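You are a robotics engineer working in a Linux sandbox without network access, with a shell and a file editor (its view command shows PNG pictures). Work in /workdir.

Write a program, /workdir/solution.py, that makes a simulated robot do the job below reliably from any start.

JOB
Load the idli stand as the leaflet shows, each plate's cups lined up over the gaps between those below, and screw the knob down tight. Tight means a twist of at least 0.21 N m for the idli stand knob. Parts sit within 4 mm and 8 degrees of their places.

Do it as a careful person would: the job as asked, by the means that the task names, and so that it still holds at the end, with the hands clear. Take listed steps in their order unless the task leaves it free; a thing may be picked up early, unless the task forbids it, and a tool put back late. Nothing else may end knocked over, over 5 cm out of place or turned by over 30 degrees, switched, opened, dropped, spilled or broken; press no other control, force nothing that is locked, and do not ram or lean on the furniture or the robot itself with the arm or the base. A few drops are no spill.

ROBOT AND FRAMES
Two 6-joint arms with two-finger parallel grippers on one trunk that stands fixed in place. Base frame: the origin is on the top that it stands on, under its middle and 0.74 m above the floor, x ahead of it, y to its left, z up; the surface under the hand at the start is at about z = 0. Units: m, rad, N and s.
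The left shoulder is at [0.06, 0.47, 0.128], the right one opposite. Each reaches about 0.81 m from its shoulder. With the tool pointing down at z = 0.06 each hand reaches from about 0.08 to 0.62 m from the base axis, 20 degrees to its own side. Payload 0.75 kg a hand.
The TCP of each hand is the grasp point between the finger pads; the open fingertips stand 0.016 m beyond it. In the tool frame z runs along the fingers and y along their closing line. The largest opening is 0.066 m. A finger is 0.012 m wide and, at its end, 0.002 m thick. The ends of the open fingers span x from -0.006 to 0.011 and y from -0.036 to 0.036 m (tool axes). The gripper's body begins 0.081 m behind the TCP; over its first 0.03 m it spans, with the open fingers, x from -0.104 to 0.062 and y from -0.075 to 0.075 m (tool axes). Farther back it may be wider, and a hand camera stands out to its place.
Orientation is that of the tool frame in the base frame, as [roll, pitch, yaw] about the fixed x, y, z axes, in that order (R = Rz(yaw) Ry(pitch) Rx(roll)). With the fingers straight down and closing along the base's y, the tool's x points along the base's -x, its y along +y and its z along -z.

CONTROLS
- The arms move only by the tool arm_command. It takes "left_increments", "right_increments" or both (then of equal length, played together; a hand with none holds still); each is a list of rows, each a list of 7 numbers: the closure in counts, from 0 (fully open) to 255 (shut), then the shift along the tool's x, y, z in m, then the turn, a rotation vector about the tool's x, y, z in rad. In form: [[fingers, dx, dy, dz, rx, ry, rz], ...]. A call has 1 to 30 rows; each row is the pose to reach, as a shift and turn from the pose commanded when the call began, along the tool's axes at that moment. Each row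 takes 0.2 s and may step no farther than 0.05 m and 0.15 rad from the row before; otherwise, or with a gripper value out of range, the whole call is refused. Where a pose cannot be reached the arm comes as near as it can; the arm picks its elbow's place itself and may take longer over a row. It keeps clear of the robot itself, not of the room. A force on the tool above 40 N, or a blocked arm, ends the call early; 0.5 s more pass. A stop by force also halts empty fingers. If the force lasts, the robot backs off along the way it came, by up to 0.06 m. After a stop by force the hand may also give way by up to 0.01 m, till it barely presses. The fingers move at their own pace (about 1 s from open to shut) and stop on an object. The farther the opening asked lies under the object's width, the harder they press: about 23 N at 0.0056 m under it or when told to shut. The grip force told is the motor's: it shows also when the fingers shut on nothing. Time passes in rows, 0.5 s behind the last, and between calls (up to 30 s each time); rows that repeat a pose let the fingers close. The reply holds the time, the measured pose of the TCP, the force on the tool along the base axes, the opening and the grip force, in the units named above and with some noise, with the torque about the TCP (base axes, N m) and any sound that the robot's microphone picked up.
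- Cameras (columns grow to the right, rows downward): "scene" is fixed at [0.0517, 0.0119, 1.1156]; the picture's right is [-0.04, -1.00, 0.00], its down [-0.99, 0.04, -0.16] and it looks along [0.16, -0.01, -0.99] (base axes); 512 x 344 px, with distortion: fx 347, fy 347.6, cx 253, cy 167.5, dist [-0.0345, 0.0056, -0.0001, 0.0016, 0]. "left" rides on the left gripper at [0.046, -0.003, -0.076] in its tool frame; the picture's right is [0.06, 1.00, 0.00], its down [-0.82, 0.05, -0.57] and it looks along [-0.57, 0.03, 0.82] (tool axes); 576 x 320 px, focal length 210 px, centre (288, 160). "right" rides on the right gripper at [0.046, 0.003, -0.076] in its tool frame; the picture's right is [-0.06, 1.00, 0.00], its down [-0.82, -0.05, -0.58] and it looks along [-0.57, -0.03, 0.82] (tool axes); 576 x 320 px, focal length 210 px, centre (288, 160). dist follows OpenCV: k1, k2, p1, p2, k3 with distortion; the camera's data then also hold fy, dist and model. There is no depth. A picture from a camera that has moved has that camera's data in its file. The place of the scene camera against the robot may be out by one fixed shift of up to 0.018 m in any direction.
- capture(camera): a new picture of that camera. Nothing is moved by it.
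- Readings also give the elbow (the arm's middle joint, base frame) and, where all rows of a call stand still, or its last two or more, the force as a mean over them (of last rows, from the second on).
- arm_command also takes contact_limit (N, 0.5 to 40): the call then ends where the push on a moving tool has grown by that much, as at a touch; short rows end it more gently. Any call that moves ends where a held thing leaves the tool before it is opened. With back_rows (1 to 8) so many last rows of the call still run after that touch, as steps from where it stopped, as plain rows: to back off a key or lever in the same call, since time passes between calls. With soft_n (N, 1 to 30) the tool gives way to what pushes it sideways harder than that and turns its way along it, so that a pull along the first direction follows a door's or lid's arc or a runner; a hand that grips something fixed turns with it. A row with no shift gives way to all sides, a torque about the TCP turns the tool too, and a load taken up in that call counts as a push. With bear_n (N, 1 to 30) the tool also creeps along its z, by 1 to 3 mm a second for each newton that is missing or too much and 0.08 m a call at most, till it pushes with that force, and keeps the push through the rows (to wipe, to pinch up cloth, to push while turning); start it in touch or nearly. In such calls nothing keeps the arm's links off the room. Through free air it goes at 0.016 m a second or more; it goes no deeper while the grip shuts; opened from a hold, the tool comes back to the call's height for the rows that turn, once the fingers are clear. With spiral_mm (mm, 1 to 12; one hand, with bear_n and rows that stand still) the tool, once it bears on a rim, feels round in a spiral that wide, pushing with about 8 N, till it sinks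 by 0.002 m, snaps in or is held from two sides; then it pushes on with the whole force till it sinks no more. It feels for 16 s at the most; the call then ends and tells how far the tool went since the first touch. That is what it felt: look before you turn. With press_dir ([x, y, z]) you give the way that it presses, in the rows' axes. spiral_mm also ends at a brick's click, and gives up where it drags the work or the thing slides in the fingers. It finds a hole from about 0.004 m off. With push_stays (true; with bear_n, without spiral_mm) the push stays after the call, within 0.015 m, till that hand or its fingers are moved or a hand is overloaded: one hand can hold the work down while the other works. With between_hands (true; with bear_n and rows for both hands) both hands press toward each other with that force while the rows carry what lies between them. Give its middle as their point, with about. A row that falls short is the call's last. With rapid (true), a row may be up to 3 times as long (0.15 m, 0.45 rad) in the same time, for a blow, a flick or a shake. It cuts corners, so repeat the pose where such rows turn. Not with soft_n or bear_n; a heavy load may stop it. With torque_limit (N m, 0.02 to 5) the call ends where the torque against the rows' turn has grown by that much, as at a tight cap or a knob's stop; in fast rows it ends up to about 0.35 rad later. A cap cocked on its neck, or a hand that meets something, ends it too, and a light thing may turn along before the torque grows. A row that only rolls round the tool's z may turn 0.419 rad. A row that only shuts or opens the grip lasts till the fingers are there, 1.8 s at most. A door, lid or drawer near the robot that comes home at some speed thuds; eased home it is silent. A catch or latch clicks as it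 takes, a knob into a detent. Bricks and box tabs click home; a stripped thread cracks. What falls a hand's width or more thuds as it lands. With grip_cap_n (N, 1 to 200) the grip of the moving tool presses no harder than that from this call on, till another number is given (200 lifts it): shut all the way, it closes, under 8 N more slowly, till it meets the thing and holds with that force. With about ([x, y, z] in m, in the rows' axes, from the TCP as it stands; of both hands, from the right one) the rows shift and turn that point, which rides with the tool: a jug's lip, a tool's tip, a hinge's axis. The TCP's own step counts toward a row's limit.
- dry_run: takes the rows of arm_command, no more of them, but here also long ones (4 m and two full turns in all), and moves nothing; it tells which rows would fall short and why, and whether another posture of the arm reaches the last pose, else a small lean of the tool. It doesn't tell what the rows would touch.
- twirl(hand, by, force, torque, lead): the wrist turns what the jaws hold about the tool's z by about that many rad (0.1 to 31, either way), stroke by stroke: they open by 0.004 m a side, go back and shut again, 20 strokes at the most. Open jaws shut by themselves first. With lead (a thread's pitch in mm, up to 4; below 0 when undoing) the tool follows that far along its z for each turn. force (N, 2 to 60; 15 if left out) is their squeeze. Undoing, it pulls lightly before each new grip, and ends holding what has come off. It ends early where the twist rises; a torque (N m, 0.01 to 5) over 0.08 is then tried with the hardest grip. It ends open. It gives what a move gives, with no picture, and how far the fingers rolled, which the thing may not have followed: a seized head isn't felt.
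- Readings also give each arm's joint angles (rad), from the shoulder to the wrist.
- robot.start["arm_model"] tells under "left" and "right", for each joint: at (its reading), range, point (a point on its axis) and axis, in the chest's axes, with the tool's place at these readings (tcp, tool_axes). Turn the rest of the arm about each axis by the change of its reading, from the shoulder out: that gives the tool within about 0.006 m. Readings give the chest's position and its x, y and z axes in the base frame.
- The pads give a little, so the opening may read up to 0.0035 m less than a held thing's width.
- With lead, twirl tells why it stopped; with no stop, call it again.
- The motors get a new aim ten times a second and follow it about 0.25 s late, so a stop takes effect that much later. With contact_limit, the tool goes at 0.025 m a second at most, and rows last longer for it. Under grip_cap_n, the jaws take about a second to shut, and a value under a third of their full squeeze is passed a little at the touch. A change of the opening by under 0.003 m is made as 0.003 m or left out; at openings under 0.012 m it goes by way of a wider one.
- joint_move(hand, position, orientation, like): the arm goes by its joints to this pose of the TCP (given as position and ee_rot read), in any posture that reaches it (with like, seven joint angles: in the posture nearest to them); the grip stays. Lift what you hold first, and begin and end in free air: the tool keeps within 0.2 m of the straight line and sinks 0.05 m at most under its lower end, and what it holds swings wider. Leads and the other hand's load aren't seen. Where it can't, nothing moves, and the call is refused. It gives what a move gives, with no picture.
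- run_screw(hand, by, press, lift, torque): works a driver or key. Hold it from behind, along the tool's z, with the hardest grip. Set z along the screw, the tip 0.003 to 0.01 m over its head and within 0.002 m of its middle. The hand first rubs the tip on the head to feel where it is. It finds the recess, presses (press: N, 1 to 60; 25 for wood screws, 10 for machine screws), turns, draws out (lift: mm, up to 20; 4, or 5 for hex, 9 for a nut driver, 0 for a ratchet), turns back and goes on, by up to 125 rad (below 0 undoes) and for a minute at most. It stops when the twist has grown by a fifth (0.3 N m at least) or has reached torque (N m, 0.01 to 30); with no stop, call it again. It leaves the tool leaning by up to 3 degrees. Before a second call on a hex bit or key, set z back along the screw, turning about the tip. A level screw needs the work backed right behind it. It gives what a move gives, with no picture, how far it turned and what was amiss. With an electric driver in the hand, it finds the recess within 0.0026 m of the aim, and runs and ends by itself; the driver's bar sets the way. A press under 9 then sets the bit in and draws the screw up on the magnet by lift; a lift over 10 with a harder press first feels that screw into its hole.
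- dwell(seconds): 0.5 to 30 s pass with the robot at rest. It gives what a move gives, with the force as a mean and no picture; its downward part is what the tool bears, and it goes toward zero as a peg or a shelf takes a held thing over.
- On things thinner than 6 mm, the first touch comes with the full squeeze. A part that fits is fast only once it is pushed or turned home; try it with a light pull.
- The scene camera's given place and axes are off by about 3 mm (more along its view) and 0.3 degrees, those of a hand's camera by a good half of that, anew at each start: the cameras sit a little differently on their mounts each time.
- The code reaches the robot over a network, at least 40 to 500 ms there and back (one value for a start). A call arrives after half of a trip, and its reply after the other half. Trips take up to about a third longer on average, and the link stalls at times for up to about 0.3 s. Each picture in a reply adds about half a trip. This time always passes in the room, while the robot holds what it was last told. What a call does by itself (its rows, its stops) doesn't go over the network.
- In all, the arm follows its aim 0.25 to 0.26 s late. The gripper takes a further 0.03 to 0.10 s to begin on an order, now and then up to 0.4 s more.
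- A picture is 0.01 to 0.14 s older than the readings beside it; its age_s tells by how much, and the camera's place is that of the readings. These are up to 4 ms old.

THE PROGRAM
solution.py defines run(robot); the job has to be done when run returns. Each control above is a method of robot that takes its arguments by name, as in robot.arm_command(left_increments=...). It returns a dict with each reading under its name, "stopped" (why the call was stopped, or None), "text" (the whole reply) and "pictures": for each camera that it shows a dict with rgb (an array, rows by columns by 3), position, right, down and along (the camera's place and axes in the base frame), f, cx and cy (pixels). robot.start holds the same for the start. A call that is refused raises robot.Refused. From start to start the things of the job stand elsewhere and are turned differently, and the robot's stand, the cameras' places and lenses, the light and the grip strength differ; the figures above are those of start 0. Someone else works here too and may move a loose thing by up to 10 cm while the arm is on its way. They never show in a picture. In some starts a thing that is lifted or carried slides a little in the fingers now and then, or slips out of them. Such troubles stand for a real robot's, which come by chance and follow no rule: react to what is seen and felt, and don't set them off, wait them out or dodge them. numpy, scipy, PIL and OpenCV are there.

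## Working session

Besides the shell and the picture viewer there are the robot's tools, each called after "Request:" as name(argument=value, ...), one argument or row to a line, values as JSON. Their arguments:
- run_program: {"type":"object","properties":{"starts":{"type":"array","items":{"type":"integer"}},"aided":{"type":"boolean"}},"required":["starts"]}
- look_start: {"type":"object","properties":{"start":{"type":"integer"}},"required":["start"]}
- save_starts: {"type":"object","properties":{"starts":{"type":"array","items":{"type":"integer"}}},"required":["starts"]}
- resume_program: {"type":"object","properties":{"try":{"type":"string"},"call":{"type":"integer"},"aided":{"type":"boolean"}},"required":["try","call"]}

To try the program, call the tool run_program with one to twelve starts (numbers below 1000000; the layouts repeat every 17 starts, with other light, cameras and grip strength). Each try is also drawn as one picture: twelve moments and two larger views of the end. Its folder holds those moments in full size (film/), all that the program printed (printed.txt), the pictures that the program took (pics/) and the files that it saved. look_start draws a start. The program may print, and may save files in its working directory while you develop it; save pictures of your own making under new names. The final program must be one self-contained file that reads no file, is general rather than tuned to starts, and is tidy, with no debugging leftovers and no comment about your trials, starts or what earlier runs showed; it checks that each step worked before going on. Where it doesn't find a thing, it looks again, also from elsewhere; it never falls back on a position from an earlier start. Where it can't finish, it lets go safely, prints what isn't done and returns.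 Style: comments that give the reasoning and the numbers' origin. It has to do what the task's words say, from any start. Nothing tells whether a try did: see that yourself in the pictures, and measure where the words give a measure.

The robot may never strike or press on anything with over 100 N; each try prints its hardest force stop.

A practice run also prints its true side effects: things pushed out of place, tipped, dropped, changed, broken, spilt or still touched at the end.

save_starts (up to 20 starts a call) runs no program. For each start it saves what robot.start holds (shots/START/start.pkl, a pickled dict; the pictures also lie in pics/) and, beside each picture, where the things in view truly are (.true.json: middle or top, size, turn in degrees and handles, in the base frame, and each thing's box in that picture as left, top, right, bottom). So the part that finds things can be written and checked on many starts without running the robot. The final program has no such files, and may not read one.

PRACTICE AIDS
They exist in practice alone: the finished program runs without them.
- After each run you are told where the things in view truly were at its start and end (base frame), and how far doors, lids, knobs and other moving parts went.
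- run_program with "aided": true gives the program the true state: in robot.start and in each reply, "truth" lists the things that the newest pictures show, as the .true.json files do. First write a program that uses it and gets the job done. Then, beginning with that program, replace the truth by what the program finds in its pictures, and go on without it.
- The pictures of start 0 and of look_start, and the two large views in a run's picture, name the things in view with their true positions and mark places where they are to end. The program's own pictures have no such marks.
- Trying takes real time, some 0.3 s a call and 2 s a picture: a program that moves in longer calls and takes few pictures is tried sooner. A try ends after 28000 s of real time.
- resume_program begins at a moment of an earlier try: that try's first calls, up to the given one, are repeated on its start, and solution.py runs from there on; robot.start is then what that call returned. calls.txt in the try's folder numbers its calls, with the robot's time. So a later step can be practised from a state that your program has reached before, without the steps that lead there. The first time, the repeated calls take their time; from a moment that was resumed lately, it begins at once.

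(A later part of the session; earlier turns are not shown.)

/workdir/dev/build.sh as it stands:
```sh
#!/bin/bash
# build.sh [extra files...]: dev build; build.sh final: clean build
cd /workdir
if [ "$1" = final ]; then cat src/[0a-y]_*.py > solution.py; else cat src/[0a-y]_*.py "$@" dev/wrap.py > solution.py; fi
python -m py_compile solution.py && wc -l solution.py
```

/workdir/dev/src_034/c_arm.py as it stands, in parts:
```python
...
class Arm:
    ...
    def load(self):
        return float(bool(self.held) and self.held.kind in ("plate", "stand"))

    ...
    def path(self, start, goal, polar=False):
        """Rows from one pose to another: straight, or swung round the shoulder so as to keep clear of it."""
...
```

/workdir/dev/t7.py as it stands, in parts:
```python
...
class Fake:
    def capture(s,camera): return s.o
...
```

Request:
run_program(
  starts=[204,205,206,207,208,209,210,211,212,213,214,215],
)

```text
start 204: the program ran to its end; ended at 1142 s after 790 calls; force stops 0; side effects: none; picture: runs/037_start204/film.png
truly, at the start (base frame, m): idli stand middle [0.309, 0.042, 0.081], turned -92.0 degrees; plate spacer middle [0.467, 0.034, 0.009], turned 110.0 degrees; filled idli plate middle [0.359, 0.229, 0.014], turned -92.0 degrees; plate spacer middle [0.161, 0.188, 0.009], turned 74.0 degrees; filled idli plate middle [0.379, -0.136, 0.014], turned -8.0 degrees; plate spacer middle [0.237, 0.14, 0.009], turned 112.0 degrees; filled idli plate middle [0.363, 0.477, 0.014], turned -77.0 degrees; plate spacer middle [0.22, -0.12, 0.009], turned -22.0 degrees; filled idli plate middle [0.149, -0.296, 0.014], turned 160.0 degrees; locking collar middle [0.41, 0.097, 0.005], turned 117.0 degrees; idli stand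 knob middle [0.142, 0.049, 0.013], turned -66.0 degrees; idli stand leaflet middle [0.61, 0.047, 0.133], turned -91.0 degrees
truly, at the end (base frame, m): idli stand middle [0.316, 0.04, 0.081], turned -104.0 degrees; filled idli plate middle [0.315, 0.04, 0.062], turned -148.0 degrees; filled idli plate middle [0.315, 0.04, 0.03], turned 78.0 degrees; filled idli plate middle [0.317, 0.039, 0.126], turned -149.0 degrees; filled idli plate middle [0.316, 0.039, 0.094], turned -13.0 degrees; locking collar middle [0.317, 0.039, 0.144], turned 173.0 degrees; idli stand knob middle [0.316, 0.04, 0.162], turned 100.0 degrees
Trying again: the left arm stopped: stopped in row 4 (left hand): the held thing left the tool; the commanded pose is now the measured one.
The stand is loaded and the knob is tight.

start 205: the program ran to its end; ended at 1393 s after 864 calls; force stops 0; side effects: none; picture: runs/037_start205/film.png
truly, at the start (base frame, m): idli stand middle [0.3, -0.008, 0.081], turned 86.0 degrees; plate spacer middle [0.083, 0.046, 0.009], turned 63.0 degrees; filled idli plate middle [0.4, 0.175, 0.014], turned -82.0 degrees; plate spacer middle [0.42, 0.051, 0.009], turned -44.0 degrees; filled idli plate middle [0.391, -0.19, 0.014], turned -95.0 degrees; plate spacer middle [0.184, 0.069, 0.009], turned 136.0 degrees; filled idli plate middle [0.329, 0.359, 0.014], turned -64.0 degrees; plate spacer middle [0.249, -0.183, 0.009], turned -116.0 degrees; filled idli plate middle [0.322, -0.392, 0.014], turned -92.0 degrees; locking collar middle [0.251, 0.168, 0.005], turned 126.0 degrees; idli stand knob middle [0.197, -0.009, 0.013], turned -118.0 degrees; idli stand leaflet middle [0.615, 0.086, 0.133], turned -91.0 degrees
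truly, at the end (base frame, m): idli stand middle [0.302, -0.036, 0.081], turned 85.0 degrees; filled idli plate middle [0.303, -0.036, 0.03], turned 179.0 degrees; filled idli plate middle [0.302, -0.035, 0.062], turned -136.0 degrees; filled idli plate middle [0.302, -0.035, 0.126], turned -46.0 degrees; filled idli plate middle [0.302, -0.035, 0.094], turned 0.0 degrees; locking collar middle [0.302, -0.035, 0.144], turned 136.0 degrees; idli stand knob middle [0.302, -0.036, 0.162], turned -49.0 degrees
Trying again: the plate is not where it was seen.
Trying again: the right arm stopped: stopped in row 12 (right hand): the held thing left the tool; the commanded pose is now the measured one.
The stand is loaded and the knob is tight.

start 206: the program ran to its end; ended at 1398 s after 906 calls; force stops 0; side effects: none; picture: runs/037_start206/film.png
truly, at the start (base frame, m): idli stand middle [0.31, -0.01, 0.081], turned -90.0 degrees; plate spacer middle [0.199, 0.023, 0.009], turned 95.0 degrees; filled idli plate middle [0.381, 0.185, 0.014], turned -105.0 degrees; plate spacer middle [0.265, -0.096, 0.009], turned 121.0 degrees; filled idli plate middle [0.37, -0.219, 0.014], turned -99.0 degrees; plate spacer middle [0.113, 0.024, 0.009], turned 18.0 degrees; filled idli plate middle [0.267, 0.433, 0.014], turned 161.0 degrees; plate spacer middle [0.208, -0.189, 0.009], turned 169.0 degrees; filled idli plate middle [0.292, -0.442, 0.014], turned 8.0 degrees; locking collar middle [0.221, 0.086, 0.005], turned 85.0 degrees; idli stand knob middle [0.174, -0.052, 0.013], turned -86.0 degrees; idli stand leaflet middle [0.609, -0.01, 0.133], turned -90.0 degrees
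truly, at the end (base frame, m): idli stand middle [0.311, 0.038, 0.081], turned -94.0 degrees; filled idli plate middle [0.311, 0.038, 0.03], turned -5.0 degrees; filled idli plate middle [0.311, 0.038, 0.062], turned -140.0 degrees; filled idli plate middle [0.311, 0.038, 0.094], turned -5.0 degrees; filled idli plate middle [0.312, 0.038, 0.126], turned 130.0 degrees; locking collar middle [0.311, 0.038, 0.144], turned 40.0 degrees; idli stand knob middle [0.311, 0.038, 0.162], turned -80.0 degrees
Trying again: the knob is not where it was seen.
Trying again: the left arm stopped: stopped in row 7 (left hand): the held thing left the tool; the commanded pose is now the measured one.
The stand is loaded and the knob is tight.

start 207: the program ran to its end; ended at 1110 s after 740 calls; force stops 0; side effects: none; picture: runs/037_start207/film.png
truly, at the start (base frame, m): idli stand middle [0.26, -0.068, 0.081], turned -90.0 degrees; plate spacer middle [0.049, -0.078, 0.009], turned 60.0 degrees; filled idli plate middle [0.353, 0.103, 0.014], turned -93.0 degrees; plate spacer middle [0.081, -0.009, 0.009], turned 179.0 degrees; filled idli plate middle [0.349, -0.269, 0.014], turned -97.0 degrees; plate spacer middle [0.133, -0.021, 0.009], turned 76.0 degrees; filled idli plate middle [0.3, 0.324, 0.014], turned -58.0 degrees; plate spacer middle [0.093, -0.222, 0.009], turned 91.0 degrees; filled idli plate middle [0.271, -0.512, 0.014], turned -11.0 degrees; locking collar middle [0.108, -0.125, 0.005], turned 11.0 degrees; idli stand knob middle [0.214, -0.224, 0.013], turned -79.0 degrees; idli stand leaflet middle [0.568, -0.072, 0.133], turned -90.0 degrees
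truly, at the end (base frame, m): idli stand middle [0.258, -0.072, 0.081], turned -90.0 degrees; filled idli plate middle [0.259, -0.071, 0.03], turned -180.0 degrees; filled idli plate middle [0.259, -0.071, 0.062], turned -45.0 degrees; filled idli plate middle [0.259, -0.072, 0.094], turned -180.0 degrees; filled idli plate middle [0.258, -0.071, 0.126], turned 135.0 degrees; locking collar middle [0.259, -0.071, 0.144], turned 24.0 degrees; idli stand knob middle [0.258, -0.072, 0.162], turned 26.0 degrees
The stand is loaded and the knob is tight.

start 208: the program ran to its end; ended at 1019 s after 727 calls; force stops 0; side effects: none; picture: runs/037_start208/film.png
truly, at the start (base frame, m): idli stand middle [0.337, 0.048, 0.081], turned -83.0 degrees; plate spacer middle [0.279, 0.143, 0.009], turned -172.0 degrees; filled idli plate middle [0.409, 0.222, 0.014], turned -85.0 degrees; plate spacer middle [0.167, 0.067, 0.009], turned -154.0 degrees; filled idli plate middle [0.393, -0.159, 0.014], turned -96.0 degrees; plate spacer middle [0.209, -0.07, 0.009], turned -58.0 degrees; filled idli plate middle [0.334, 0.437, 0.014], turned 91.0 degrees; plate spacer middle [0.116, 0.014, 0.009], turned -19.0 degrees; filled idli plate middle [0.31, -0.397, 0.014], turned 100.0 degrees; locking collar middle [0.12, 0.109, 0.005], turned -17.0 degrees; idli stand knob middle [0.175, -0.011, 0.013], turned -71.0 degrees; idli stand leaflet middle [0.616, 0.034, 0.133], turned -91.0 degrees
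truly, at the end (base frame, m): idli stand middle [0.334, 0.048, 0.081], turned -84.0 degrees; filled idli plate middle [0.334, 0.048, 0.03], turned -2.0 degrees; filled idli plate middle [0.334, 0.047, 0.062], turned -137.0 degrees; filled idli plate middle [0.335, 0.047, 0.094], turned 87.0 degrees; filled idli plate middle [0.335, 0.048, 0.126], turned -137.0 degrees; locking collar middle [0.335, 0.048, 0.144], turned 51.0 degrees; idli stand knob middle [0.334, 0.048, 0.162], turned 100.0 degrees
The stand is loaded and the knob is tight.

start 209: the program ran to its end; ended at 1333 s after 964 calls; force stops 0; side effects: none; picture: runs/037_start209/film.png
truly, at the start (base frame, m): idli stand middle [0.248, 0.034, 0.081], turned -93.0 degrees; plate spacer middle [0.37, 0.045, 0.009], turned -161.0 degrees; filled idli plate middle [0.358, 0.27, 0.014], turned -98.0 degrees; plate spacer middle [0.144, 0.05, 0.009], turned -139.0 degrees; filled idli plate middle [0.34, -0.154, 0.014], turned -104.0 degrees; plate spacer middle [0.405, 0.12, 0.009], turned -44.0 degrees; filled idli plate middle [0.189, 0.308, 0.014], turned -95.0 degrees; plate spacer middle [0.109, -0.25, 0.009], turned 115.0 degrees; filled idli plate middle [0.234, -0.321, 0.014], turned -93.0 degrees; locking collar middle [0.122, 0.156, 0.005], turned -118.0 degrees; idli stand knob middle [0.141, -0.018, 0.013], turned -73.0 degrees; idli stand leaflet middle [0.568, 0.015, 0.133], turned -89.0 degrees
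truly, at the end (base frame, m): idli stand middle [0.248, 0.043, 0.081], turned -94.0 degrees; filled idli plate middle [0.249, 0.044, 0.062], turned -47.0 degrees; filled idli plate middle [0.249, 0.044, 0.03], turned -2.0 degrees; filled idli plate middle [0.248, 0.044, 0.094], turned -3.0 degrees; filled idli plate middle [0.249, 0.044, 0.126], turned 42.0 degrees; locking collar middle [0.249, 0.044, 0.144], turned 138.0 degrees; idli stand knob middle [0.248, 0.043, 0.162], turned -23.0 degrees
The stand is loaded and the knob is tight.

start 210: the program ran to its end; ended at 1459 s after 826 calls; force stops 0; side effects: none; picture: runs/037_start210/film.png
truly, at the start (base frame, m): idli stand middle [0.307, -0.005, 0.081], turned 171.0 degrees; plate spacer middle [0.466, 0.03, 0.009], turned -60.0 degrees; filled idli plate middle [0.411, 0.192, 0.014], turned -83.0 degrees; plate spacer middle [0.184, -0.21, 0.009], turned -168.0 degrees; filled idli plate middle [0.384, -0.192, 0.014], turned -105.0 degrees; plate spacer middle [0.171, 0.01, 0.009], turned -74.0 degrees; filled idli plate middle [0.332, 0.413, 0.014], turned 10.0 degrees; plate spacer middle [0.162, -0.254, 0.009], turned 143.0 degrees; filled idli plate middle [0.27, -0.437, 0.014], turned 116.0 degrees; locking collar middle [0.191, -0.094, 0.005], turned 34.0 degrees; idli stand knob middle [0.142, -0.04, 0.013], turned 97.0 degrees; idli stand leaflet middle [0.616, -0.022, 0.133], turned -90.0 degrees
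truly, at the end (base frame, m): idli stand middle [0.286, -0.03, 0.081], turned 171.0 degrees; filled idli plate middle [0.287, -0.029, 0.062], turned -45.0 degrees; filled idli plate middle [0.286, -0.031, 0.03], turned -90.0 degrees; filled idli plate middle [0.287, -0.03, 0.094], turned -91.0 degrees; filled idli plate middle [0.286, -0.031, 0.126], turned -136.0 degrees; locking collar middle [0.286, -0.031, 0.144], turned 63.0 degrees; idli stand knob middle [0.286, -0.03, 0.162], turned 23.0 degrees
Trying again: the plate is not where it was seen.
The stand is loaded and the knob is tight.

start 211: the program ran to its end; ended at 1327 s after 920 calls; force stops 0; side effects: none; picture: runs/037_start211/film.png
truly, at the start (base frame, m): idli stand middle [0.323, -0.01, 0.081], turned -99.0 degrees; plate spacer middle [0.199, 0.067, 0.009], turned 143.0 degrees; filled idli plate middle [0.389, 0.173, 0.014], turned -84.0 degrees; plate spacer middle [0.081, -0.015, 0.009], turned 176.0 degrees; filled idli plate middle [0.4, -0.195, 0.014], turned -104.0 degrees; plate spacer middle [0.104, -0.063, 0.009], turned 119.0 degrees; filled idli plate middle [0.404, 0.402, 0.014], turned -171.0 degrees; plate spacer middle [0.234, -0.231, 0.009], turned 120.0 degrees; filled idli plate middle [0.341, -0.434, 0.014], turned 48.0 degrees; locking collar middle [0.453, -0.024, 0.005], turned -80.0 degrees; idli stand knob middle [0.157, -0.029, 0.013], turned -121.0 degrees; idli stand leaflet middle [0.615, -0.016, 0.133], turned -91.0 degrees
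truly, at the end (base frame, m): idli stand middle [0.302, -0.035, 0.081], turned -105.0 degrees; filled idli plate middle [0.303, -0.036, 0.062], turned -48.0 degrees; filled idli plate middle [0.303, -0.035, 0.03], turned 178.0 degrees; filled idli plate middle [0.303, -0.036, 0.126], turned 131.0 degrees; filled idli plate middle [0.302, -0.036, 0.094], turned 177.0 degrees; locking collar middle [0.302, -0.036, 0.144], turned 32.0 degrees; idli stand knob middle [0.302, -0.035, 0.162], turned 117.0 degrees
Trying again: the right arm stopped: stopped in row 4 (right hand): the held thing left the tool; the commanded pose is now the measured one.
Trying again: the right arm stopped: stopped in row 9 (right hand): the held thing left the tool; the commanded pose is now the measured one.
Trying again: the spacer is not where it was seen.
The stand is loaded and the knob is tight.

start 212: the program ran to its end; ended at 987 s after 725 calls; force stops 0; side effects: none; picture: runs/037_start212/film.png
truly, at the start (base frame, m): idli stand middle [0.335, -0.05, 0.081], turned -91.0 degrees; plate spacer middle [0.197, -0.165, 0.009], turned -97.0 degrees; filled idli plate middle [0.39, 0.15, 0.014], turned -80.0 degrees; plate spacer middle [0.455, -0.032, 0.009], turned -20.0 degrees; filled idli plate middle [0.396, -0.237, 0.014], turned -98.0 degrees; plate spacer middle [0.246, -0.143, 0.009], turned -159.0 degrees; filled idli plate middle [0.189, 0.305, 0.014], turned -87.0 degrees; plate spacer middle [0.212, -0.264, 0.009], turned -17.0 degrees; filled idli plate middle [0.267, -0.425, 0.014], turned -87.0 degrees; locking collar middle [0.11, -0.048, 0.005], turned -137.0 degrees; idli stand knob middle [0.22, -0.022, 0.013], turned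 -28.0 degrees; idli stand leaflet middle [0.609, -0.06, 0.133], turned -90.0 degrees
truly, at the end (base frame, m): idli stand middle [0.332, -0.047, 0.081], turned -93.0 degrees; filled idli plate middle [0.331, -0.046, 0.062], turned -137.0 degrees; filled idli plate middle [0.332, -0.046, 0.03], turned 178.0 degrees; filled idli plate middle [0.331, -0.046, 0.094], turned -3.0 degrees; filled idli plate middle [0.332, -0.046, 0.126], turned -137.0 degrees; locking collar middle [0.332, -0.046, 0.144], turned 161.0 degrees; idli stand knob middle [0.332, -0.047, 0.162], turned 131.0 degrees
The stand is loaded and the knob is tight.

start 213: the program ran to its end; ended at 1196 s after 810 calls; force stops 0; side effects: none; picture: runs/037_start213/film.png
truly, at the start (base frame, m): idli stand middle [0.37, 0.023, 0.081], turned -165.0 degrees; plate spacer middle [0.087, 0.125, 0.009], turned 164.0 degrees; filled idli plate middle [0.4, 0.225, 0.014], turned -82.0 degrees; plate spacer middle [0.193, 0.061, 0.009], turned 72.0 degrees; filled idli plate middle [0.34, -0.17, 0.014], turned 163.0 degrees; plate spacer middle [0.237, 0.11, 0.009], turned 142.0 degrees; filled idli plate middle [0.253, 0.405, 0.014], turned -64.0 degrees; plate spacer middle [0.194, -0.066, 0.009], turned 87.0 degrees; filled idli plate middle [0.366, -0.413, 0.014], turned 64.0 degrees; locking collar middle [0.241, 0.064, 0.005], turned 160.0 degrees; idli stand knob middle [0.192, 0.001, 0.013], turned -96.0 degrees; idli stand leaflet middle [0.609, 0.033, 0.133], turned -89.0 degrees
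truly, at the end (base frame, m): idli stand middle [0.349, 0.063, 0.081], turned -166.0 degrees; filled idli plate middle [0.349, 0.063, 0.03], turned -2.0 degrees; filled idli plate middle [0.35, 0.063, 0.062], turned -137.0 degrees; filled idli plate middle [0.349, 0.062, 0.094], turned 177.0 degrees; filled idli plate middle [0.35, 0.063, 0.126], turned 42.0 degrees; locking collar middle [0.35, 0.063, 0.144], turned 103.0 degrees; idli stand knob middle [0.349, 0.063, 0.162], turned -74.0 degrees
The stand is loaded and the knob is tight.

start 214: the program ran to its end; ended at 2760 s after 1438 calls; force stops 0; side effects: none; picture: runs/037_start214/film.png
truly, at the start (base frame, m): idli stand middle [0.357, -0.01, 0.081], turned -83.0 degrees; plate spacer middle [0.202, 0.066, 0.009], turned 177.0 degrees; filled idli plate middle [0.4, 0.175, 0.014], turned -82.0 degrees; plate spacer middle [0.252, -0.213, 0.009], turned 160.0 degrees; filled idli plate middle [0.39, -0.191, 0.014], turned -102.0 degrees; plate spacer middle [0.15, -0.095, 0.009], turned -172.0 degrees; filled idli plate middle [0.249, 0.295, 0.014], turned -90.0 degrees; plate spacer middle [0.154, -0.235, 0.009], turned -132.0 degrees; filled idli plate middle [0.327, -0.371, 0.014], turned -121.0 degrees; locking collar middle [0.196, 0.136, 0.005], turned 35.0 degrees; idli stand knob middle [0.237, -0.13, 0.013], turned -71.0 degrees; idli stand leaflet middle [0.615, -0.035, 0.133], turned -90.0 degrees
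truly, at the end (base frame, m): idli stand middle [0.337, -0.033, 0.081], turned -85.0 degrees; filled idli plate middle [0.336, -0.033, 0.063], turned -49.0 degrees; filled idli plate middle [0.336, -0.033, 0.031], turned 176.0 degrees; filled idli plate middle [0.336, -0.034, 0.126], turned -52.0 degrees; filled idli plate middle [0.336, -0.033, 0.094], turned 175.0 degrees; locking collar middle [0.336, -0.034, 0.144], turned 28.0 degrees; idli stand knob middle [0.292, -0.03, 0.141], turned -34.0 degrees
Trying again: the left arm stopped: stopped in row 9 (left hand): the held thing left the tool; the commanded pose is now the measured one.
Trying again: the left arm stopped: stopped in row 10 (left hand): the held thing left the tool; the commanded pose is now the measured one.
Trying again: the knob is not where it was seen.
Trying again: no knob was found.
Trying again: no knob was found.
Trying again: no knob was found.
Trying again: no knob was found.
Trying again: no knob was found.
Trying again: no knob was found.
Trying again: no knob was found.
Trying again: no knob was found.
Trying again: no knob was found.
Not done: 1 knob not on the stand; the knob is not screwed tight.

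start 215: the program ran to its end; ended at 1326 s after 829 calls; force stops 0; side effects: none; picture: runs/037_start215/film.png
truly, at the start (base frame, m): idli stand middle [0.313, -0.067, 0.081], turned -88.0 degrees; plate spacer middle [0.113, -0.152, 0.009], turned -160.0 degrees; filled idli plate middle [0.384, 0.113, 0.014], turned -90.0 degrees; plate spacer middle [0.153, 0.001, 0.009], turned 37.0 degrees; filled idli plate middle [0.359, -0.247, 0.014], turned -97.0 degrees; plate spacer middle [0.258, 0.068, 0.009], turned -159.0 degrees; filled idli plate middle [0.381, 0.348, 0.014], turned -135.0 degrees; plate spacer middle [0.101, -0.34, 0.009], turned -166.0 degrees; filled idli plate middle [0.273, -0.395, 0.014], turned -87.0 degrees; locking collar middle [0.189, 0.071, 0.005], turned -158.0 degrees; idli stand knob middle [0.135, -0.055, 0.013], turned -76.0 degrees; idli stand leaflet middle [0.614, -0.048, 0.133], turned -91.0 degrees
truly, at the end (base frame, m): idli stand middle [0.307, -0.068, 0.081], turned -93.0 degrees; filled idli plate middle [0.307, -0.068, 0.062], turned -50.0 degrees; filled idli plate middle [0.307, -0.068, 0.03], turned 175.0 degrees; filled idli plate middle [0.307, -0.068, 0.126], turned 131.0 degrees; filled idli plate middle [0.307, -0.068, 0.094], turned 176.0 degrees; locking collar middle [0.307, -0.068, 0.144], turned -154.0 degrees; idli stand knob middle [0.307, -0.068, 0.162], turned 130.0 degrees
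Trying again: the spacer is not where it was seen.
The stand is loaded and the knob is tight.
```

View /workdir/runs/037_start214/film.png

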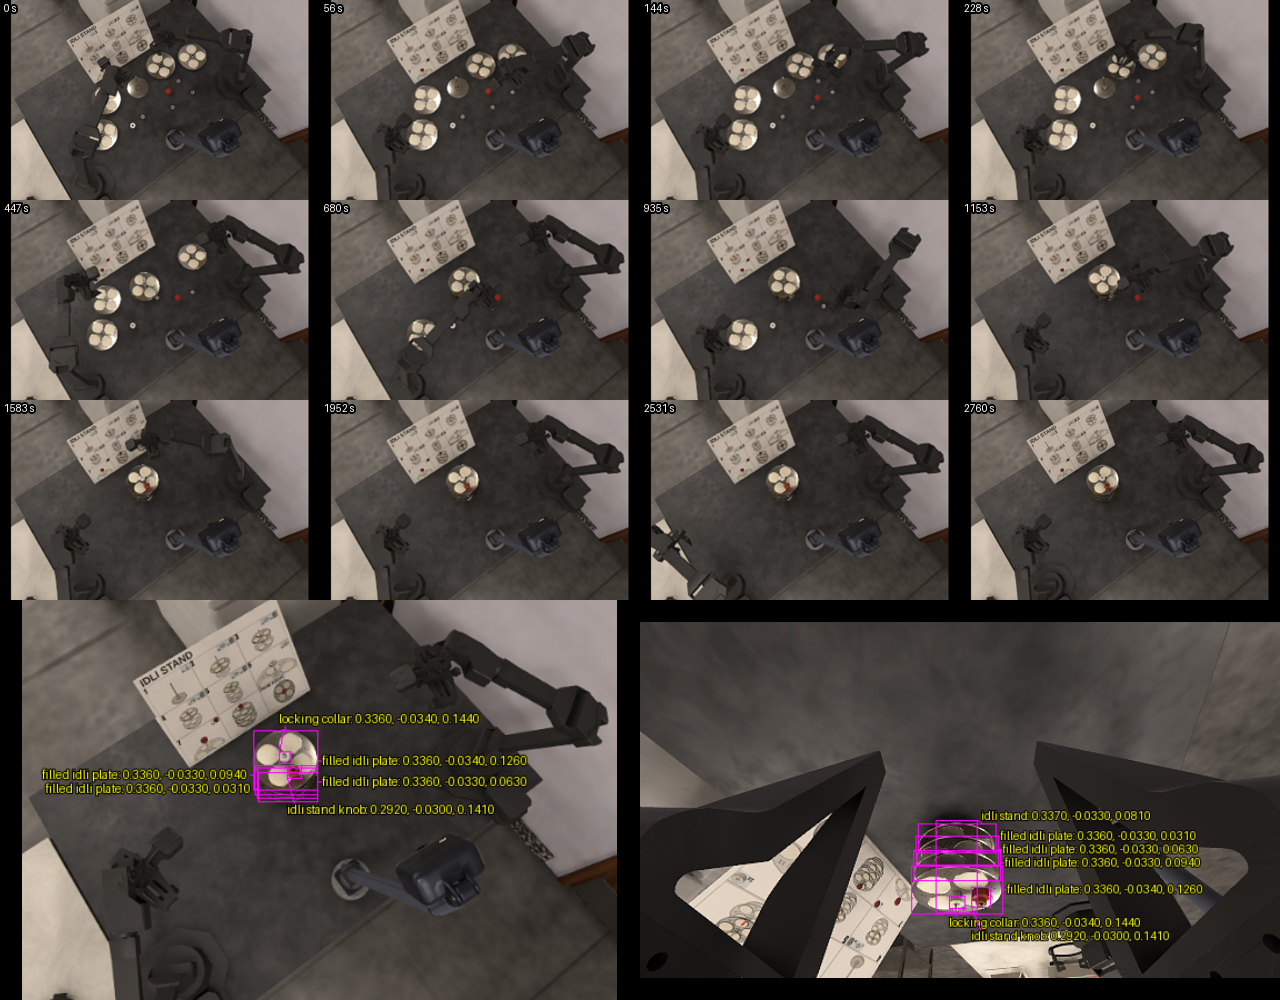

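```bash
cd /workdir; ls runs/037_start214 runs/037_start214/film; ls runs/037_start214/pics | wc -l; head -3 runs/037_start214/calls.txt | cut -c1-200; grep -n "joint_move" runs/037_start214/calls.txt | cut -c1-200
```

```text
runs/037_start214:
calls.txt
film
film.png
pics
printed.txt
solution.py

runs/037_start214/film:
00_0s.png
01_56s.png
02_144s.png
03_228s.png
04_447s.png
05_680s.png
06_935s.png
07_1153s.png
08_1583s.png
09_1952s.png
10_2531s.png
11_2760s.png
976
1 0.8 s joint_move
2 1.6 s joint_move
3 6.8 s arm_command
1:1 0.8 s joint_move
2:2 1.6 s joint_move
202:202 308.4 s joint_move
472:472 698.8 s joint_move
```

```bash
cd /workdir; awk '$2>1200 && $2<1420' runs/037_start214/calls.txt | awk '{printf "%s:%s:%s ", $1,int($2),substr($4,1,1)}'; echo; ls runs/037_start214/pics | head -4; ls runs/037_start214/pics | grep png | sed -n '330,400p' | tr '\n' ' '; cat runs/037_start214/pics/$(ls runs/037_start214/pics | grep json | sed -n 340p)
```

```text
768:1200:a 769:1201:a 770:1202:a 771:1202:c 772:1204:a 773:1205:a 774:1205:c 775:1206:a 776:1207:a 777:1208:a 778:1210:a 779:1211:a 780:1212:a 781:1213:a 782:1214:a 783:1215:a 784:1217:a 785:1218:a 786:1219:a 787:1220:a 788:1220:c 789:1222:a 790:1223:a 791:1223:c 792:1224:a 793:1225:a 794:1226:a 795:1228:a 796:1229:a 797:1230:a 798:1231:a 799:1232:a 800:1233:a 801:1235:a 802:1236:a 803:1237:a 804:1238:a 805:1239:a 806:1241:a 807:1241:a 808:1243:a 809:1244:a 810:1245:a 811:1247:a 812:1248:a 813:1250:a 814:1251:a 815:1251:c 816:1252:a 817:1253:a 818:1253:c 819:1255:a 820:1257:a 821:1257:c 822:1257:c 823:1258:a 824:1260:a 825:1261:a 826:1267:a 827:1271:a 828:1271:c 829:1274:a 830:1274:c 831:1278:a 832:1278:c 833:1281:a 834:1281:c 835:1285:a 836:1285:c 837:1289:a 838:1289:c 839:1292:a 840:1296:a 841:1296:c 842:1299:a 843:1299:c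 844:1303:a 845:1303:c 846:1306:a 847:1306:c 848:1309:a 849:1309:c 850:1313:a 851:1314:c 852:1316:a 853:1323:a 854:1323:c 855:1324:a 856:1324:c 857:1324:c 858:1331:a 859:1335:a 860:1335:c 861:1338:a 862:1338:c 863:1342:a 864:1342:c 865:1345:a 866:1345:c 867:1348:a 868:1348:c 869:1352:a 870:1353:c 871:1355:a 872:1359:a 873:1359:c 874:1362:a 875:1362:c 876:1366:a 877:1366:c 878:1369:a 879:1369:c 880:1373:a 881:1373:c 882:1377:a 883:1377:c 884:1381:a 885:1388:a 886:1388:c 887:1392:a 888:1392:c 889:1397:a 890:1397:c 891:1402:a 892:1402:c 893:1408:a 894:1408:c 895:1415:a 896:1415:c 897:1418:a 898:1418:c 
000_left.json
000_left.png
000_right.json
000_right.png
441_right.png 444_right.png 445_left.png 448_right.png 451_right.png 463_right.png 469_right.png 472_right.png 474_left.png 476_right.png 479_right.png 487_right.png 490_left.png 492_right.png 500_right.png 506_right.png 508_left.png 511_left.png 518_left.png 527_left.png 530_left.png 532_left.png 534_left.png 536_left.png 538_left.png 541_right.png 543_right.png 545_right.png 547_right.png 549_right.png 552_right.png 555_left.png 557_left.png 559_left.png 561_left.png 563_left.png 566_left.png 568_left.png 571_right.png 573_right.png 575_right.png 577_right.png 579_right.png 582_right.png 584_right.png 587_left.png 589_right.png 592_left.png 594_right.png 599_left.png 601_right.png 604_right.png 615_left.png 617_right.png 625_right.png 629_left.png 631_right.png 634_left.png 636_right.png 640_left.png 642_right.png 645_right.png 652_right.png 655_right.png 656_left.png 660_right.png 663_right.png 679_right.png 685_right.png 688_right.png 692_left.png {"position": [0.1483, -0.0851, 0.0504], "right": [-0.1985, 0.9775, 0.0715], "down": [0.2077, -0.0294, 0.9778], "along": [0.9579, 0.2089, -0.1972], "f": 210.5, "cx": 288.0,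 "cy": 160.0, "age_s": 0.046}
```

```bash
cd /workdir; awk '$2>1130 && $2<1202' runs/037_start214/calls.txt | awk '{printf "%s:%s:%s ", $1,int($2),substr($4,1,1)}'; echo; python - <<'E'
import glob,cv2,numpy as np,json,os
fs=sorted(glob.glob('/workdir/runs/037_start214/pics/*_*.png'),key=lambda f:int(os.path.basename(f).split('_')[0]))
sel=[f for f in fs if 750<=int(os.path.basename(f).split('_')[0])<=822]
ims=[]
for f in sel:
    j=json.load(open(f[:-3]+'json')); print(os.path.basename(f),j['position'],j['along'])
    if 'right' not in f: continue
    im=cv2.imread(f)[20:300,150:430][::-1,::-1]; im=cv2.resize(im,None,fx=1.2,fy=1.2,interpolation=cv2.INTER_CUBIC); cv2.putText(im,os.path.basename(f)[:3],(4,18),0,.6,(0,255,255),2); ims.append(im)
while len(ims)%4: ims.append(ims[0]*0)
cv2.imwrite('/workdir/v/a.png',np.vstack([np.hstack(ims[k:k+4]) for k in range(0,len(ims),4)]))
E
```

```text
714:1130:a 715:1131:a 716:1131:c 717:1133:a 718:1134:a 719:1135:a 720:1137:a 721:1139:a 722:1139:c 723:1141:a 724:1143:a 725:1143:c 726:1148:a 727:1152:a 728:1153:c 729:1155:a 730:1155:c 731:1157:a 732:1158:a 733:1159:a 734:1160:a 735:1160:c 736:1162:a 737:1163:a 738:1164:a 739:1165:a 740:1166:a 741:1167:a 742:1169:a 743:1170:a 744:1171:a 745:1172:a 746:1174:a 747:1174:c 748:1177:a 749:1180:a 750:1180:c 751:1181:c 752:1183:a 753:1184:a 754:1184:c 755:1186:a 756:1187:a 757:1187:c 758:1188:a 759:1189:a 760:1190:a 761:1192:a 762:1193:a 763:1194:a 764:1195:a 765:1196:a 766:1197:a 767:1199:a 768:1200:a 769:1201:a 
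756_left.png [0.215, 0.2159, 0.0926] [-0.2031, -0.9024, -0.3799]
759_left.png [0.2357, 0.1267, 0.2633] [0.4717, -0.7744, -0.4218]
760_right.png [0.1981, -0.422, 0.3411] [0.2124, 0.6487, -0.7308]
763_left.png [0.291, 0.031, 0.2334] [0.4676, -0.7795, -0.4168]
766_left.png [0.2921, 0.0314, 0.2245] [0.4804, -0.7759, -0.4088]
773_left.png [0.2918, 0.0323, 0.2027] [0.483, -0.7791, -0.3996]
779_left.png [0.2915, 0.0315, 0.2207] [0.4856, -0.763, -0.4268]
782_left.png [0.2521, 0.0994, 0.2612] [0.4802, -0.7602, -0.4376]
786_left.png [0.1957, 0.4222, 0.3416] [0.1756, -0.6404, -0.7477]
788_right.png [0.1676, -0.1955, 0.1423] [0.1072, 0.5898, -0.8004]
793_right.png [0.1659, -0.1956, 0.1099] [0.1164, 0.5871, -0.801]
805_right.png [0.1669, -0.196, 0.1288] [0.1086, 0.5832, -0.805]
808_right.png [0.4282, -0.1695, 0.2785] [-0.3355, 0.5083, -0.7932]
809_left.png [0.194, 0.4231, 0.3421] [0.1769, -0.6397, -0.7481]
812_right.png [0.3625, -0.0818, 0.2634] [-0.3391, 0.5086, -0.7914]
815_right.png [0.3601, -0.0833, 0.2629] [-0.3322, 0.5115, -0.7924]
```

View /workdir/v/a.png

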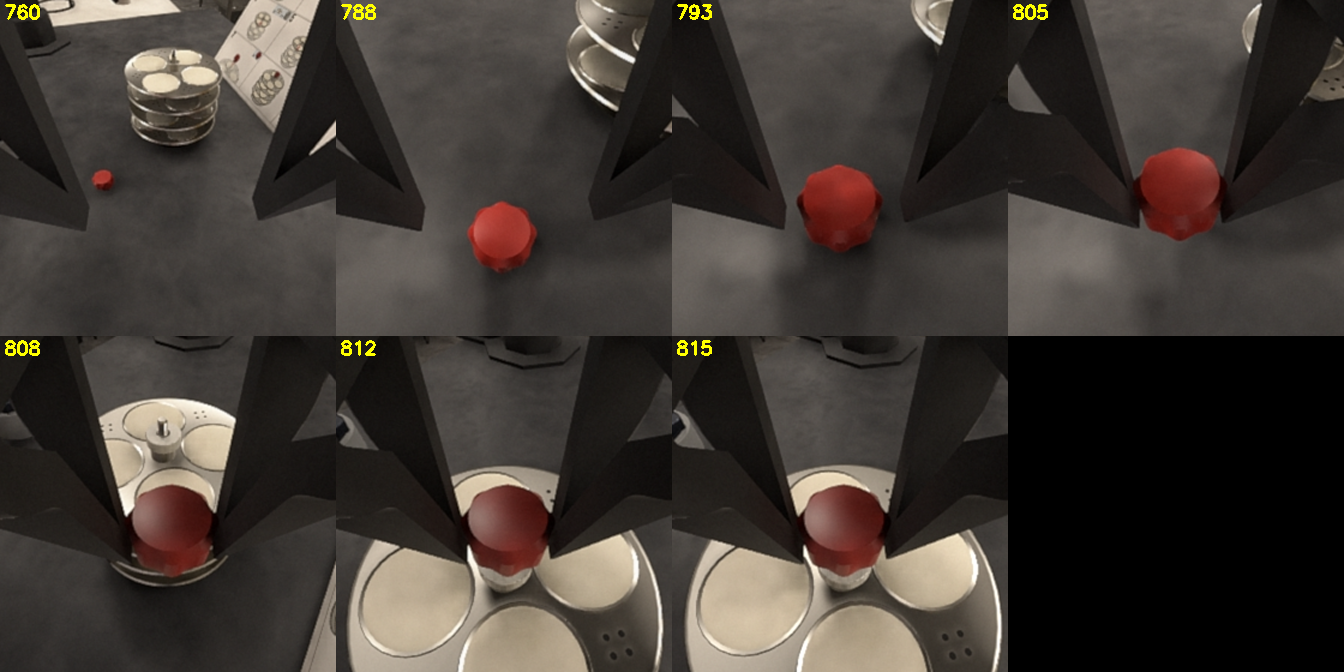

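```bash
cd /workdir; python - <<'E'
import glob,cv2,numpy as np,json,os
fs=sorted(glob.glob('/workdir/runs/037_start214/pics/*_*.png'),key=lambda f:int(os.path.basename(f).split('_')[0]))
sel=[f for f in fs if 812<=int(os.path.basename(f).split('_')[0])<=882]
ims=[]
for f in sel:
    j=json.load(open(f[:-3]+'json')); print(os.path.basename(f),j['position'],j['along'])
    if 'right' not in f: continue
    im=cv2.imread(f)[60:230,200:380][::-1,::-1]; im=cv2.resize(im,None,fx=1.8,fy=1.8,interpolation=cv2.INTER_CUBIC); cv2.putText(im,os.path.basename(f)[:3],(4,18),0,.6,(0,255,255),2); ims.append(im)
while len(ims)%4: ims.append(ims[0]*0)
cv2.imwrite('/workdir/v/a.png',np.vstack([np.hstack(ims[k:k+4]) for k in range(0,len(ims),4)]))
E
```

```text
812_right.png [0.3625, -0.0818, 0.2634] [-0.3391, 0.5086, -0.7914]
815_right.png [0.3601, -0.0833, 0.2629] [-0.3322, 0.5115, -0.7924]
829_right.png [0.3611, -0.0826, 0.2656] [-0.3394, 0.5054, -0.7933]
832_right.png [0.3591, -0.0857, 0.2613] [-0.3331, 0.5084, -0.7941]
847_right.png [0.3585, -0.0853, 0.2662] [-0.3368, 0.5043, -0.7952]
850_right.png [0.3623, -0.0857, 0.2633] [-0.3337, 0.5122, -0.7914]
874_right.png [0.278, -0.023, 0.2382] [0.4965, -0.169, -0.8515]
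877_right.png [0.2886, -0.0275, 0.2377] [0.5038, -0.1851, -0.8438]
880_right.png [0.38, -0.0612, 0.2355] [-0.568, 0.2037, -0.7973]
881_right.png [0.3799, -0.0611, 0.2355] [-0.5681, 0.2035, -0.7973]
```

View /workdir/v/a.png

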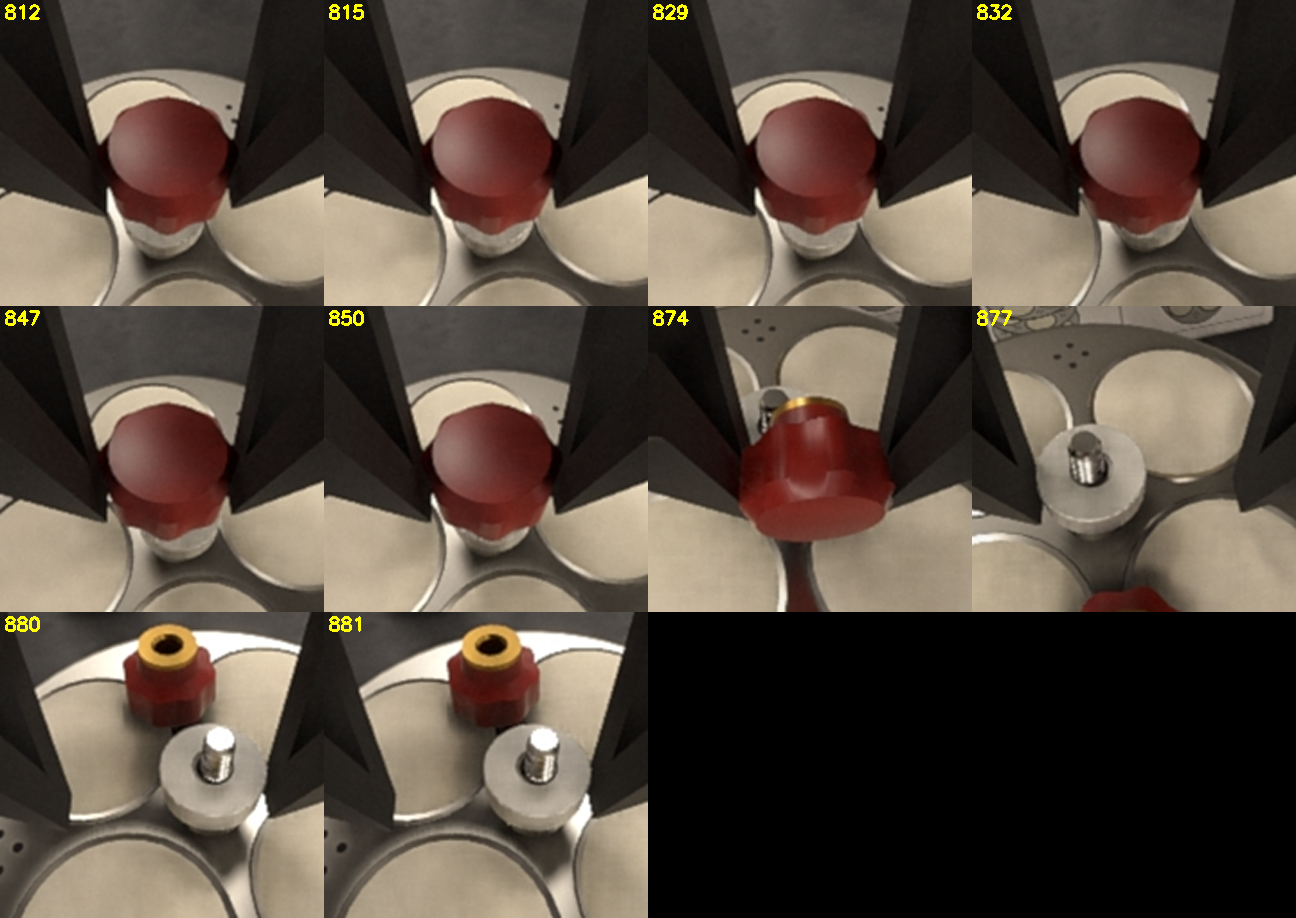

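```bash
cd /workdir; dev/build.sh; cat dev/x2.py | head -30; cat dev/t7.py | head -50
```

```text
1883 solution.py

def run(robot):
    job=restore(robot,open('/workdir/runs/031_start75/state_0775_stand_up.pkl','rb').read())
    job.work(); job.withdraw(); job.report()
exec(open('/workdir/dev/off.py').read())
import os
def cases():
    out=[]
    for d in sorted(glob.glob('/workdir/runs/02[69]_*')+glob.glob('/workdir/runs/03[13-9]_*')):
        S=sorted(glob.glob(d+'/state_*screw.pkl'))
        if not S or '029_start66' in d: continue
        hi=int(S[0].split('state_')[1][:4]); A=[f for f in sorted(glob.glob(d+'/state_*advance.pkl')) if int(f.split('state_')[1][:4])<hi]
        cache='/tmp/k_'+os.path.basename(d)+'.pkl'
        if not os.path.exists(cache):
            lo=int(A[-1].split('state_')[1][:4]); R=pickle.load(open(d+'/rec.pkl','rb'))
            pickle.dump((open(A[-1],'rb').read(),R[lo+1:hi+1]),open(cache,'wb'))
        out.append((os.path.basename(d),cache))
    return out
class Fake:
    def capture(s,camera): return s.o
def replay(cache,before=None,fit=None):
    blob,R=pickle.load(open(cache,'rb')); F=Fake(); job=restore(F,blob); W=job.world
    job.__dict__.setdefault('barred',[]); job.__dict__.setdefault('astray',set())
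    knob=job.loose('knob')[0]; rows=[]; k=0
    side=next(key[:-11] for n,kw,o in R if n=='arm_command' for key,v in kw.items() if v[0][0]==255)
    arm=next(a for a in job.arms if a.side==side)
    for n,kw,o in R:
        if not isinstance(o,dict): continue
        if n!='capture':
            if side+'_increments' in kw:
                arm.reply=o
                if kw[side+'_increments'][0][0]==255 and not arm.held: arm.held,arm.grip=knob,inverse(arm.camera)@W.pose(knob); arm.first=arm.grip
            continue
        if kw['camera']!=side: continue
        p=dict(o['pictures'][side]); p['rgb']=cv2.imdecode(p['rgb'],1); F.o={'pictures':{side:p}}
        if not arm.held: job.look(arm); continue
        if before: before(job,arm,k)
        view,seen=job.look(arm)
        arm.grip=(fit or (lambda job,arm,view,k: refit(view,arm.held,arm.grip,inverse(arm.camera)@arm.tool)[1]))(job,arm,view,k); k+=1
        T={KIND.get(t['name']):t for t in sorted(o['truth'],key=lambda t:t['foot_top_z'][0])}
        if 'knob' not in T or k<3: continue
        allT=[t for _,_,oo in R if isinstance(oo,dict) for t in oo.get('truth') or [] if KIND.get(t['name'])=='collar' or KIND.get(t['name'])=='plate' and t['centre'][2]>.08]
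        rod=np.mean([t['centre'][:2] for t in allT],axis=0)
        true=np.array(T['knob']['centre'][:2])-rod; est=(arm.part[:3,3]-job.rod)[:2]; h=heading_of(arm.tool)
        e=est-true; rows.append((1e3*e@unit(h)[:2],1e3*e@unit(h+QUARTER)[:2],1e3*(arm.part[2,3]-T['knob']['foot_top_z'][0]),arm.width*1e3))
    return np.array(rows)
def evaluate(before=None,fit=None,show=True):
    E=[]
    for name,c in cases():
        r=replay(c,before,fit)
        if len(r): E.append(r[:2].mean(0))
        if show and len(r): print(name,r[:2].mean(0).round(1),len(r))
    E=np.array(E); print('mean',E.mean(0).round(2),'sd',E.std(0).round(2),'max',abs(E).max(0).round(1),'radial max',np.sort(np.hypot(E[:,0],E[:,1]))[-5:].round(1))
    return E
```

Request:
run_program(
  starts=[214],
  aided=true,
)

```text
start 214: the program ran to its end; ended at 1038 s after 757 calls; force stops 0; side effects: none; picture: runs/038_start214/film.png
truly, at the start (base frame, m): idli stand middle [0.357, -0.01, 0.081], turned -83.0 degrees; plate spacer middle [0.202, 0.066, 0.009], turned 177.0 degrees; filled idli plate middle [0.4, 0.175, 0.014], turned -82.0 degrees; plate spacer middle [0.252, -0.213, 0.009], turned 160.0 degrees; filled idli plate middle [0.39, -0.191, 0.014], turned -102.0 degrees; plate spacer middle [0.15, -0.095, 0.009], turned -172.0 degrees; filled idli plate middle [0.249, 0.295, 0.014], turned -90.0 degrees; plate spacer middle [0.154, -0.235, 0.009], turned -132.0 degrees; filled idli plate middle [0.327, -0.371, 0.014], turned -121.0 degrees; locking collar middle [0.196, 0.136, 0.005], turned 35.0 degrees; idli stand knob middle [0.237, -0.13, 0.013], turned -71.0 degrees; idli stand leaflet middle [0.615, -0.035, 0.133], turned -90.0 degrees
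truly, at the end (base frame, m): idli stand middle [0.331, -0.045, 0.081], turned -83.0 degrees; filled idli plate middle [0.331, -0.045, 0.062], turned -48.0 degrees; filled idli plate middle [0.33, -0.044, 0.03], turned 177.0 degrees; filled idli plate middle [0.33, -0.045, 0.126], turned -49.0 degrees; filled idli plate middle [0.33, -0.044, 0.094], turned 176.0 degrees; locking collar middle [0.331, -0.045, 0.144], turned 76.0 degrees; idli stand knob middle [0.331, -0.045, 0.162], turned -148.0 degrees
The stand is loaded and the knob is tight.
calls 757 t 1038.3 level 10 tight True
```

```bash
cd /workdir; cat > solution.py <<'E'
import pickle
def run(robot):
    r = robot.capture(camera="right")
    print({k: r[k] for k in ("right_position", "right_ee_rot", "right_contact_force", "right_width", "right_joint angles")})
    for t in r["truth"]:
        if "spacer" not in t["name"]: print(t["name"], t["centre"], t["foot_top_z"], t["tilt"])
    pickle.dump(r, open("r.pkl", "wb"))
E
```

```text
(no output)
```

Request:
resume_program(
  try="037_start214",
  call=806,
  aided=true,
)

```text
start 214: the program crashed; ended at 1241 s after 1 calls; force stops 0; side effects: id knob is still touched; picture: runs/039_start214/film.png
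truly, at the start (base frame, m): idli stand middle [0.357, -0.01, 0.081], turned -83.0 degrees; plate spacer middle [0.202, 0.066, 0.009], turned 177.0 degrees; filled idli plate middle [0.4, 0.175, 0.014], turned -82.0 degrees; plate spacer middle [0.252, -0.213, 0.009], turned 160.0 degrees; filled idli plate middle [0.39, -0.191, 0.014], turned -102.0 degrees; plate spacer middle [0.15, -0.095, 0.009], turned -172.0 degrees; filled idli plate middle [0.249, 0.295, 0.014], turned -90.0 degrees; plate spacer middle [0.154, -0.235, 0.009], turned -132.0 degrees; filled idli plate middle [0.327, -0.371, 0.014], turned -121.0 degrees; locking collar middle [0.196, 0.136, 0.005], turned 35.0 degrees; idli stand knob middle [0.237, -0.13, 0.013], turned -71.0 degrees; idli stand leaflet middle [0.615, -0.035, 0.133], turned -90.0 degrees
truly, at the end (base frame, m): idli stand middle [0.334, -0.04, 0.081], turned -81.0 degrees; filled idli plate middle [0.334, -0.04, 0.063], turned -44.0 degrees; filled idli plate middle [0.333, -0.04, 0.031], turned -180.0 degrees; filled idli plate middle [0.334, -0.041, 0.126], turned -44.0 degrees; filled idli plate middle [0.334, -0.039, 0.094], turned -179.0 degrees; locking collar middle [0.334, -0.04, 0.144], turned 81.0 degrees; idli stand knob middle [0.338, -0.047, 0.168], turned -17.0 degrees; idli stand leaflet middle [0.615, -0.035, 0.133], turned -90.0 degrees
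Traceback (most recent call last):
  File "solution.py", line 4, in run
    print({k: r[k] for k in ("right_position", "right_ee_rot", "right_contact_force", "right_width", "right_joint angles")})
              ~^^^
KeyError: 'right_position'
```

Request:
resume_program(
  try="037_start214",
  call=791,
  aided=true,
)

```text
start 214: the program crashed; ended at 1223 s after 1 calls; force stops 0; side effects: id knob is still touched; picture: runs/040_start214/film.png
truly, at the start (base frame, m): idli stand middle [0.357, -0.01, 0.081], turned -83.0 degrees; plate spacer middle [0.202, 0.066, 0.009], turned 177.0 degrees; filled idli plate middle [0.4, 0.175, 0.014], turned -82.0 degrees; plate spacer middle [0.252, -0.213, 0.009], turned 160.0 degrees; filled idli plate middle [0.39, -0.191, 0.014], turned -102.0 degrees; plate spacer middle [0.15, -0.095, 0.009], turned -172.0 degrees; filled idli plate middle [0.249, 0.295, 0.014], turned -90.0 degrees; plate spacer middle [0.154, -0.235, 0.009], turned -132.0 degrees; filled idli plate middle [0.327, -0.371, 0.014], turned -121.0 degrees; locking collar middle [0.196, 0.136, 0.005], turned 35.0 degrees; idli stand knob middle [0.237, -0.13, 0.013], turned -71.0 degrees; idli stand leaflet middle [0.615, -0.035, 0.133], turned -90.0 degrees
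truly, at the end (base frame, m): idli stand middle [0.334, -0.04, 0.081], turned -81.0 degrees; filled idli plate middle [0.334, -0.04, 0.063], turned -44.0 degrees; filled idli plate middle [0.333, -0.04, 0.031], turned -180.0 degrees; filled idli plate middle [0.334, -0.041, 0.126], turned -44.0 degrees; filled idli plate middle [0.334, -0.039, 0.094], turned -179.0 degrees; locking collar middle [0.334, -0.04, 0.144], turned 81.0 degrees; idli stand knob middle [0.337, -0.045, 0.177], turned -11.0 degrees; idli stand leaflet middle [0.615, -0.035, 0.133], turned -90.0 degrees
Traceback (most recent call last):
  File "solution.py", line 4, in run
    print({k: r[k] for k in ("right_position", "right_ee_rot", "right_contact_force", "right_width", "right_joint angles")})
              ~^^^
KeyError: 'right_position'
```

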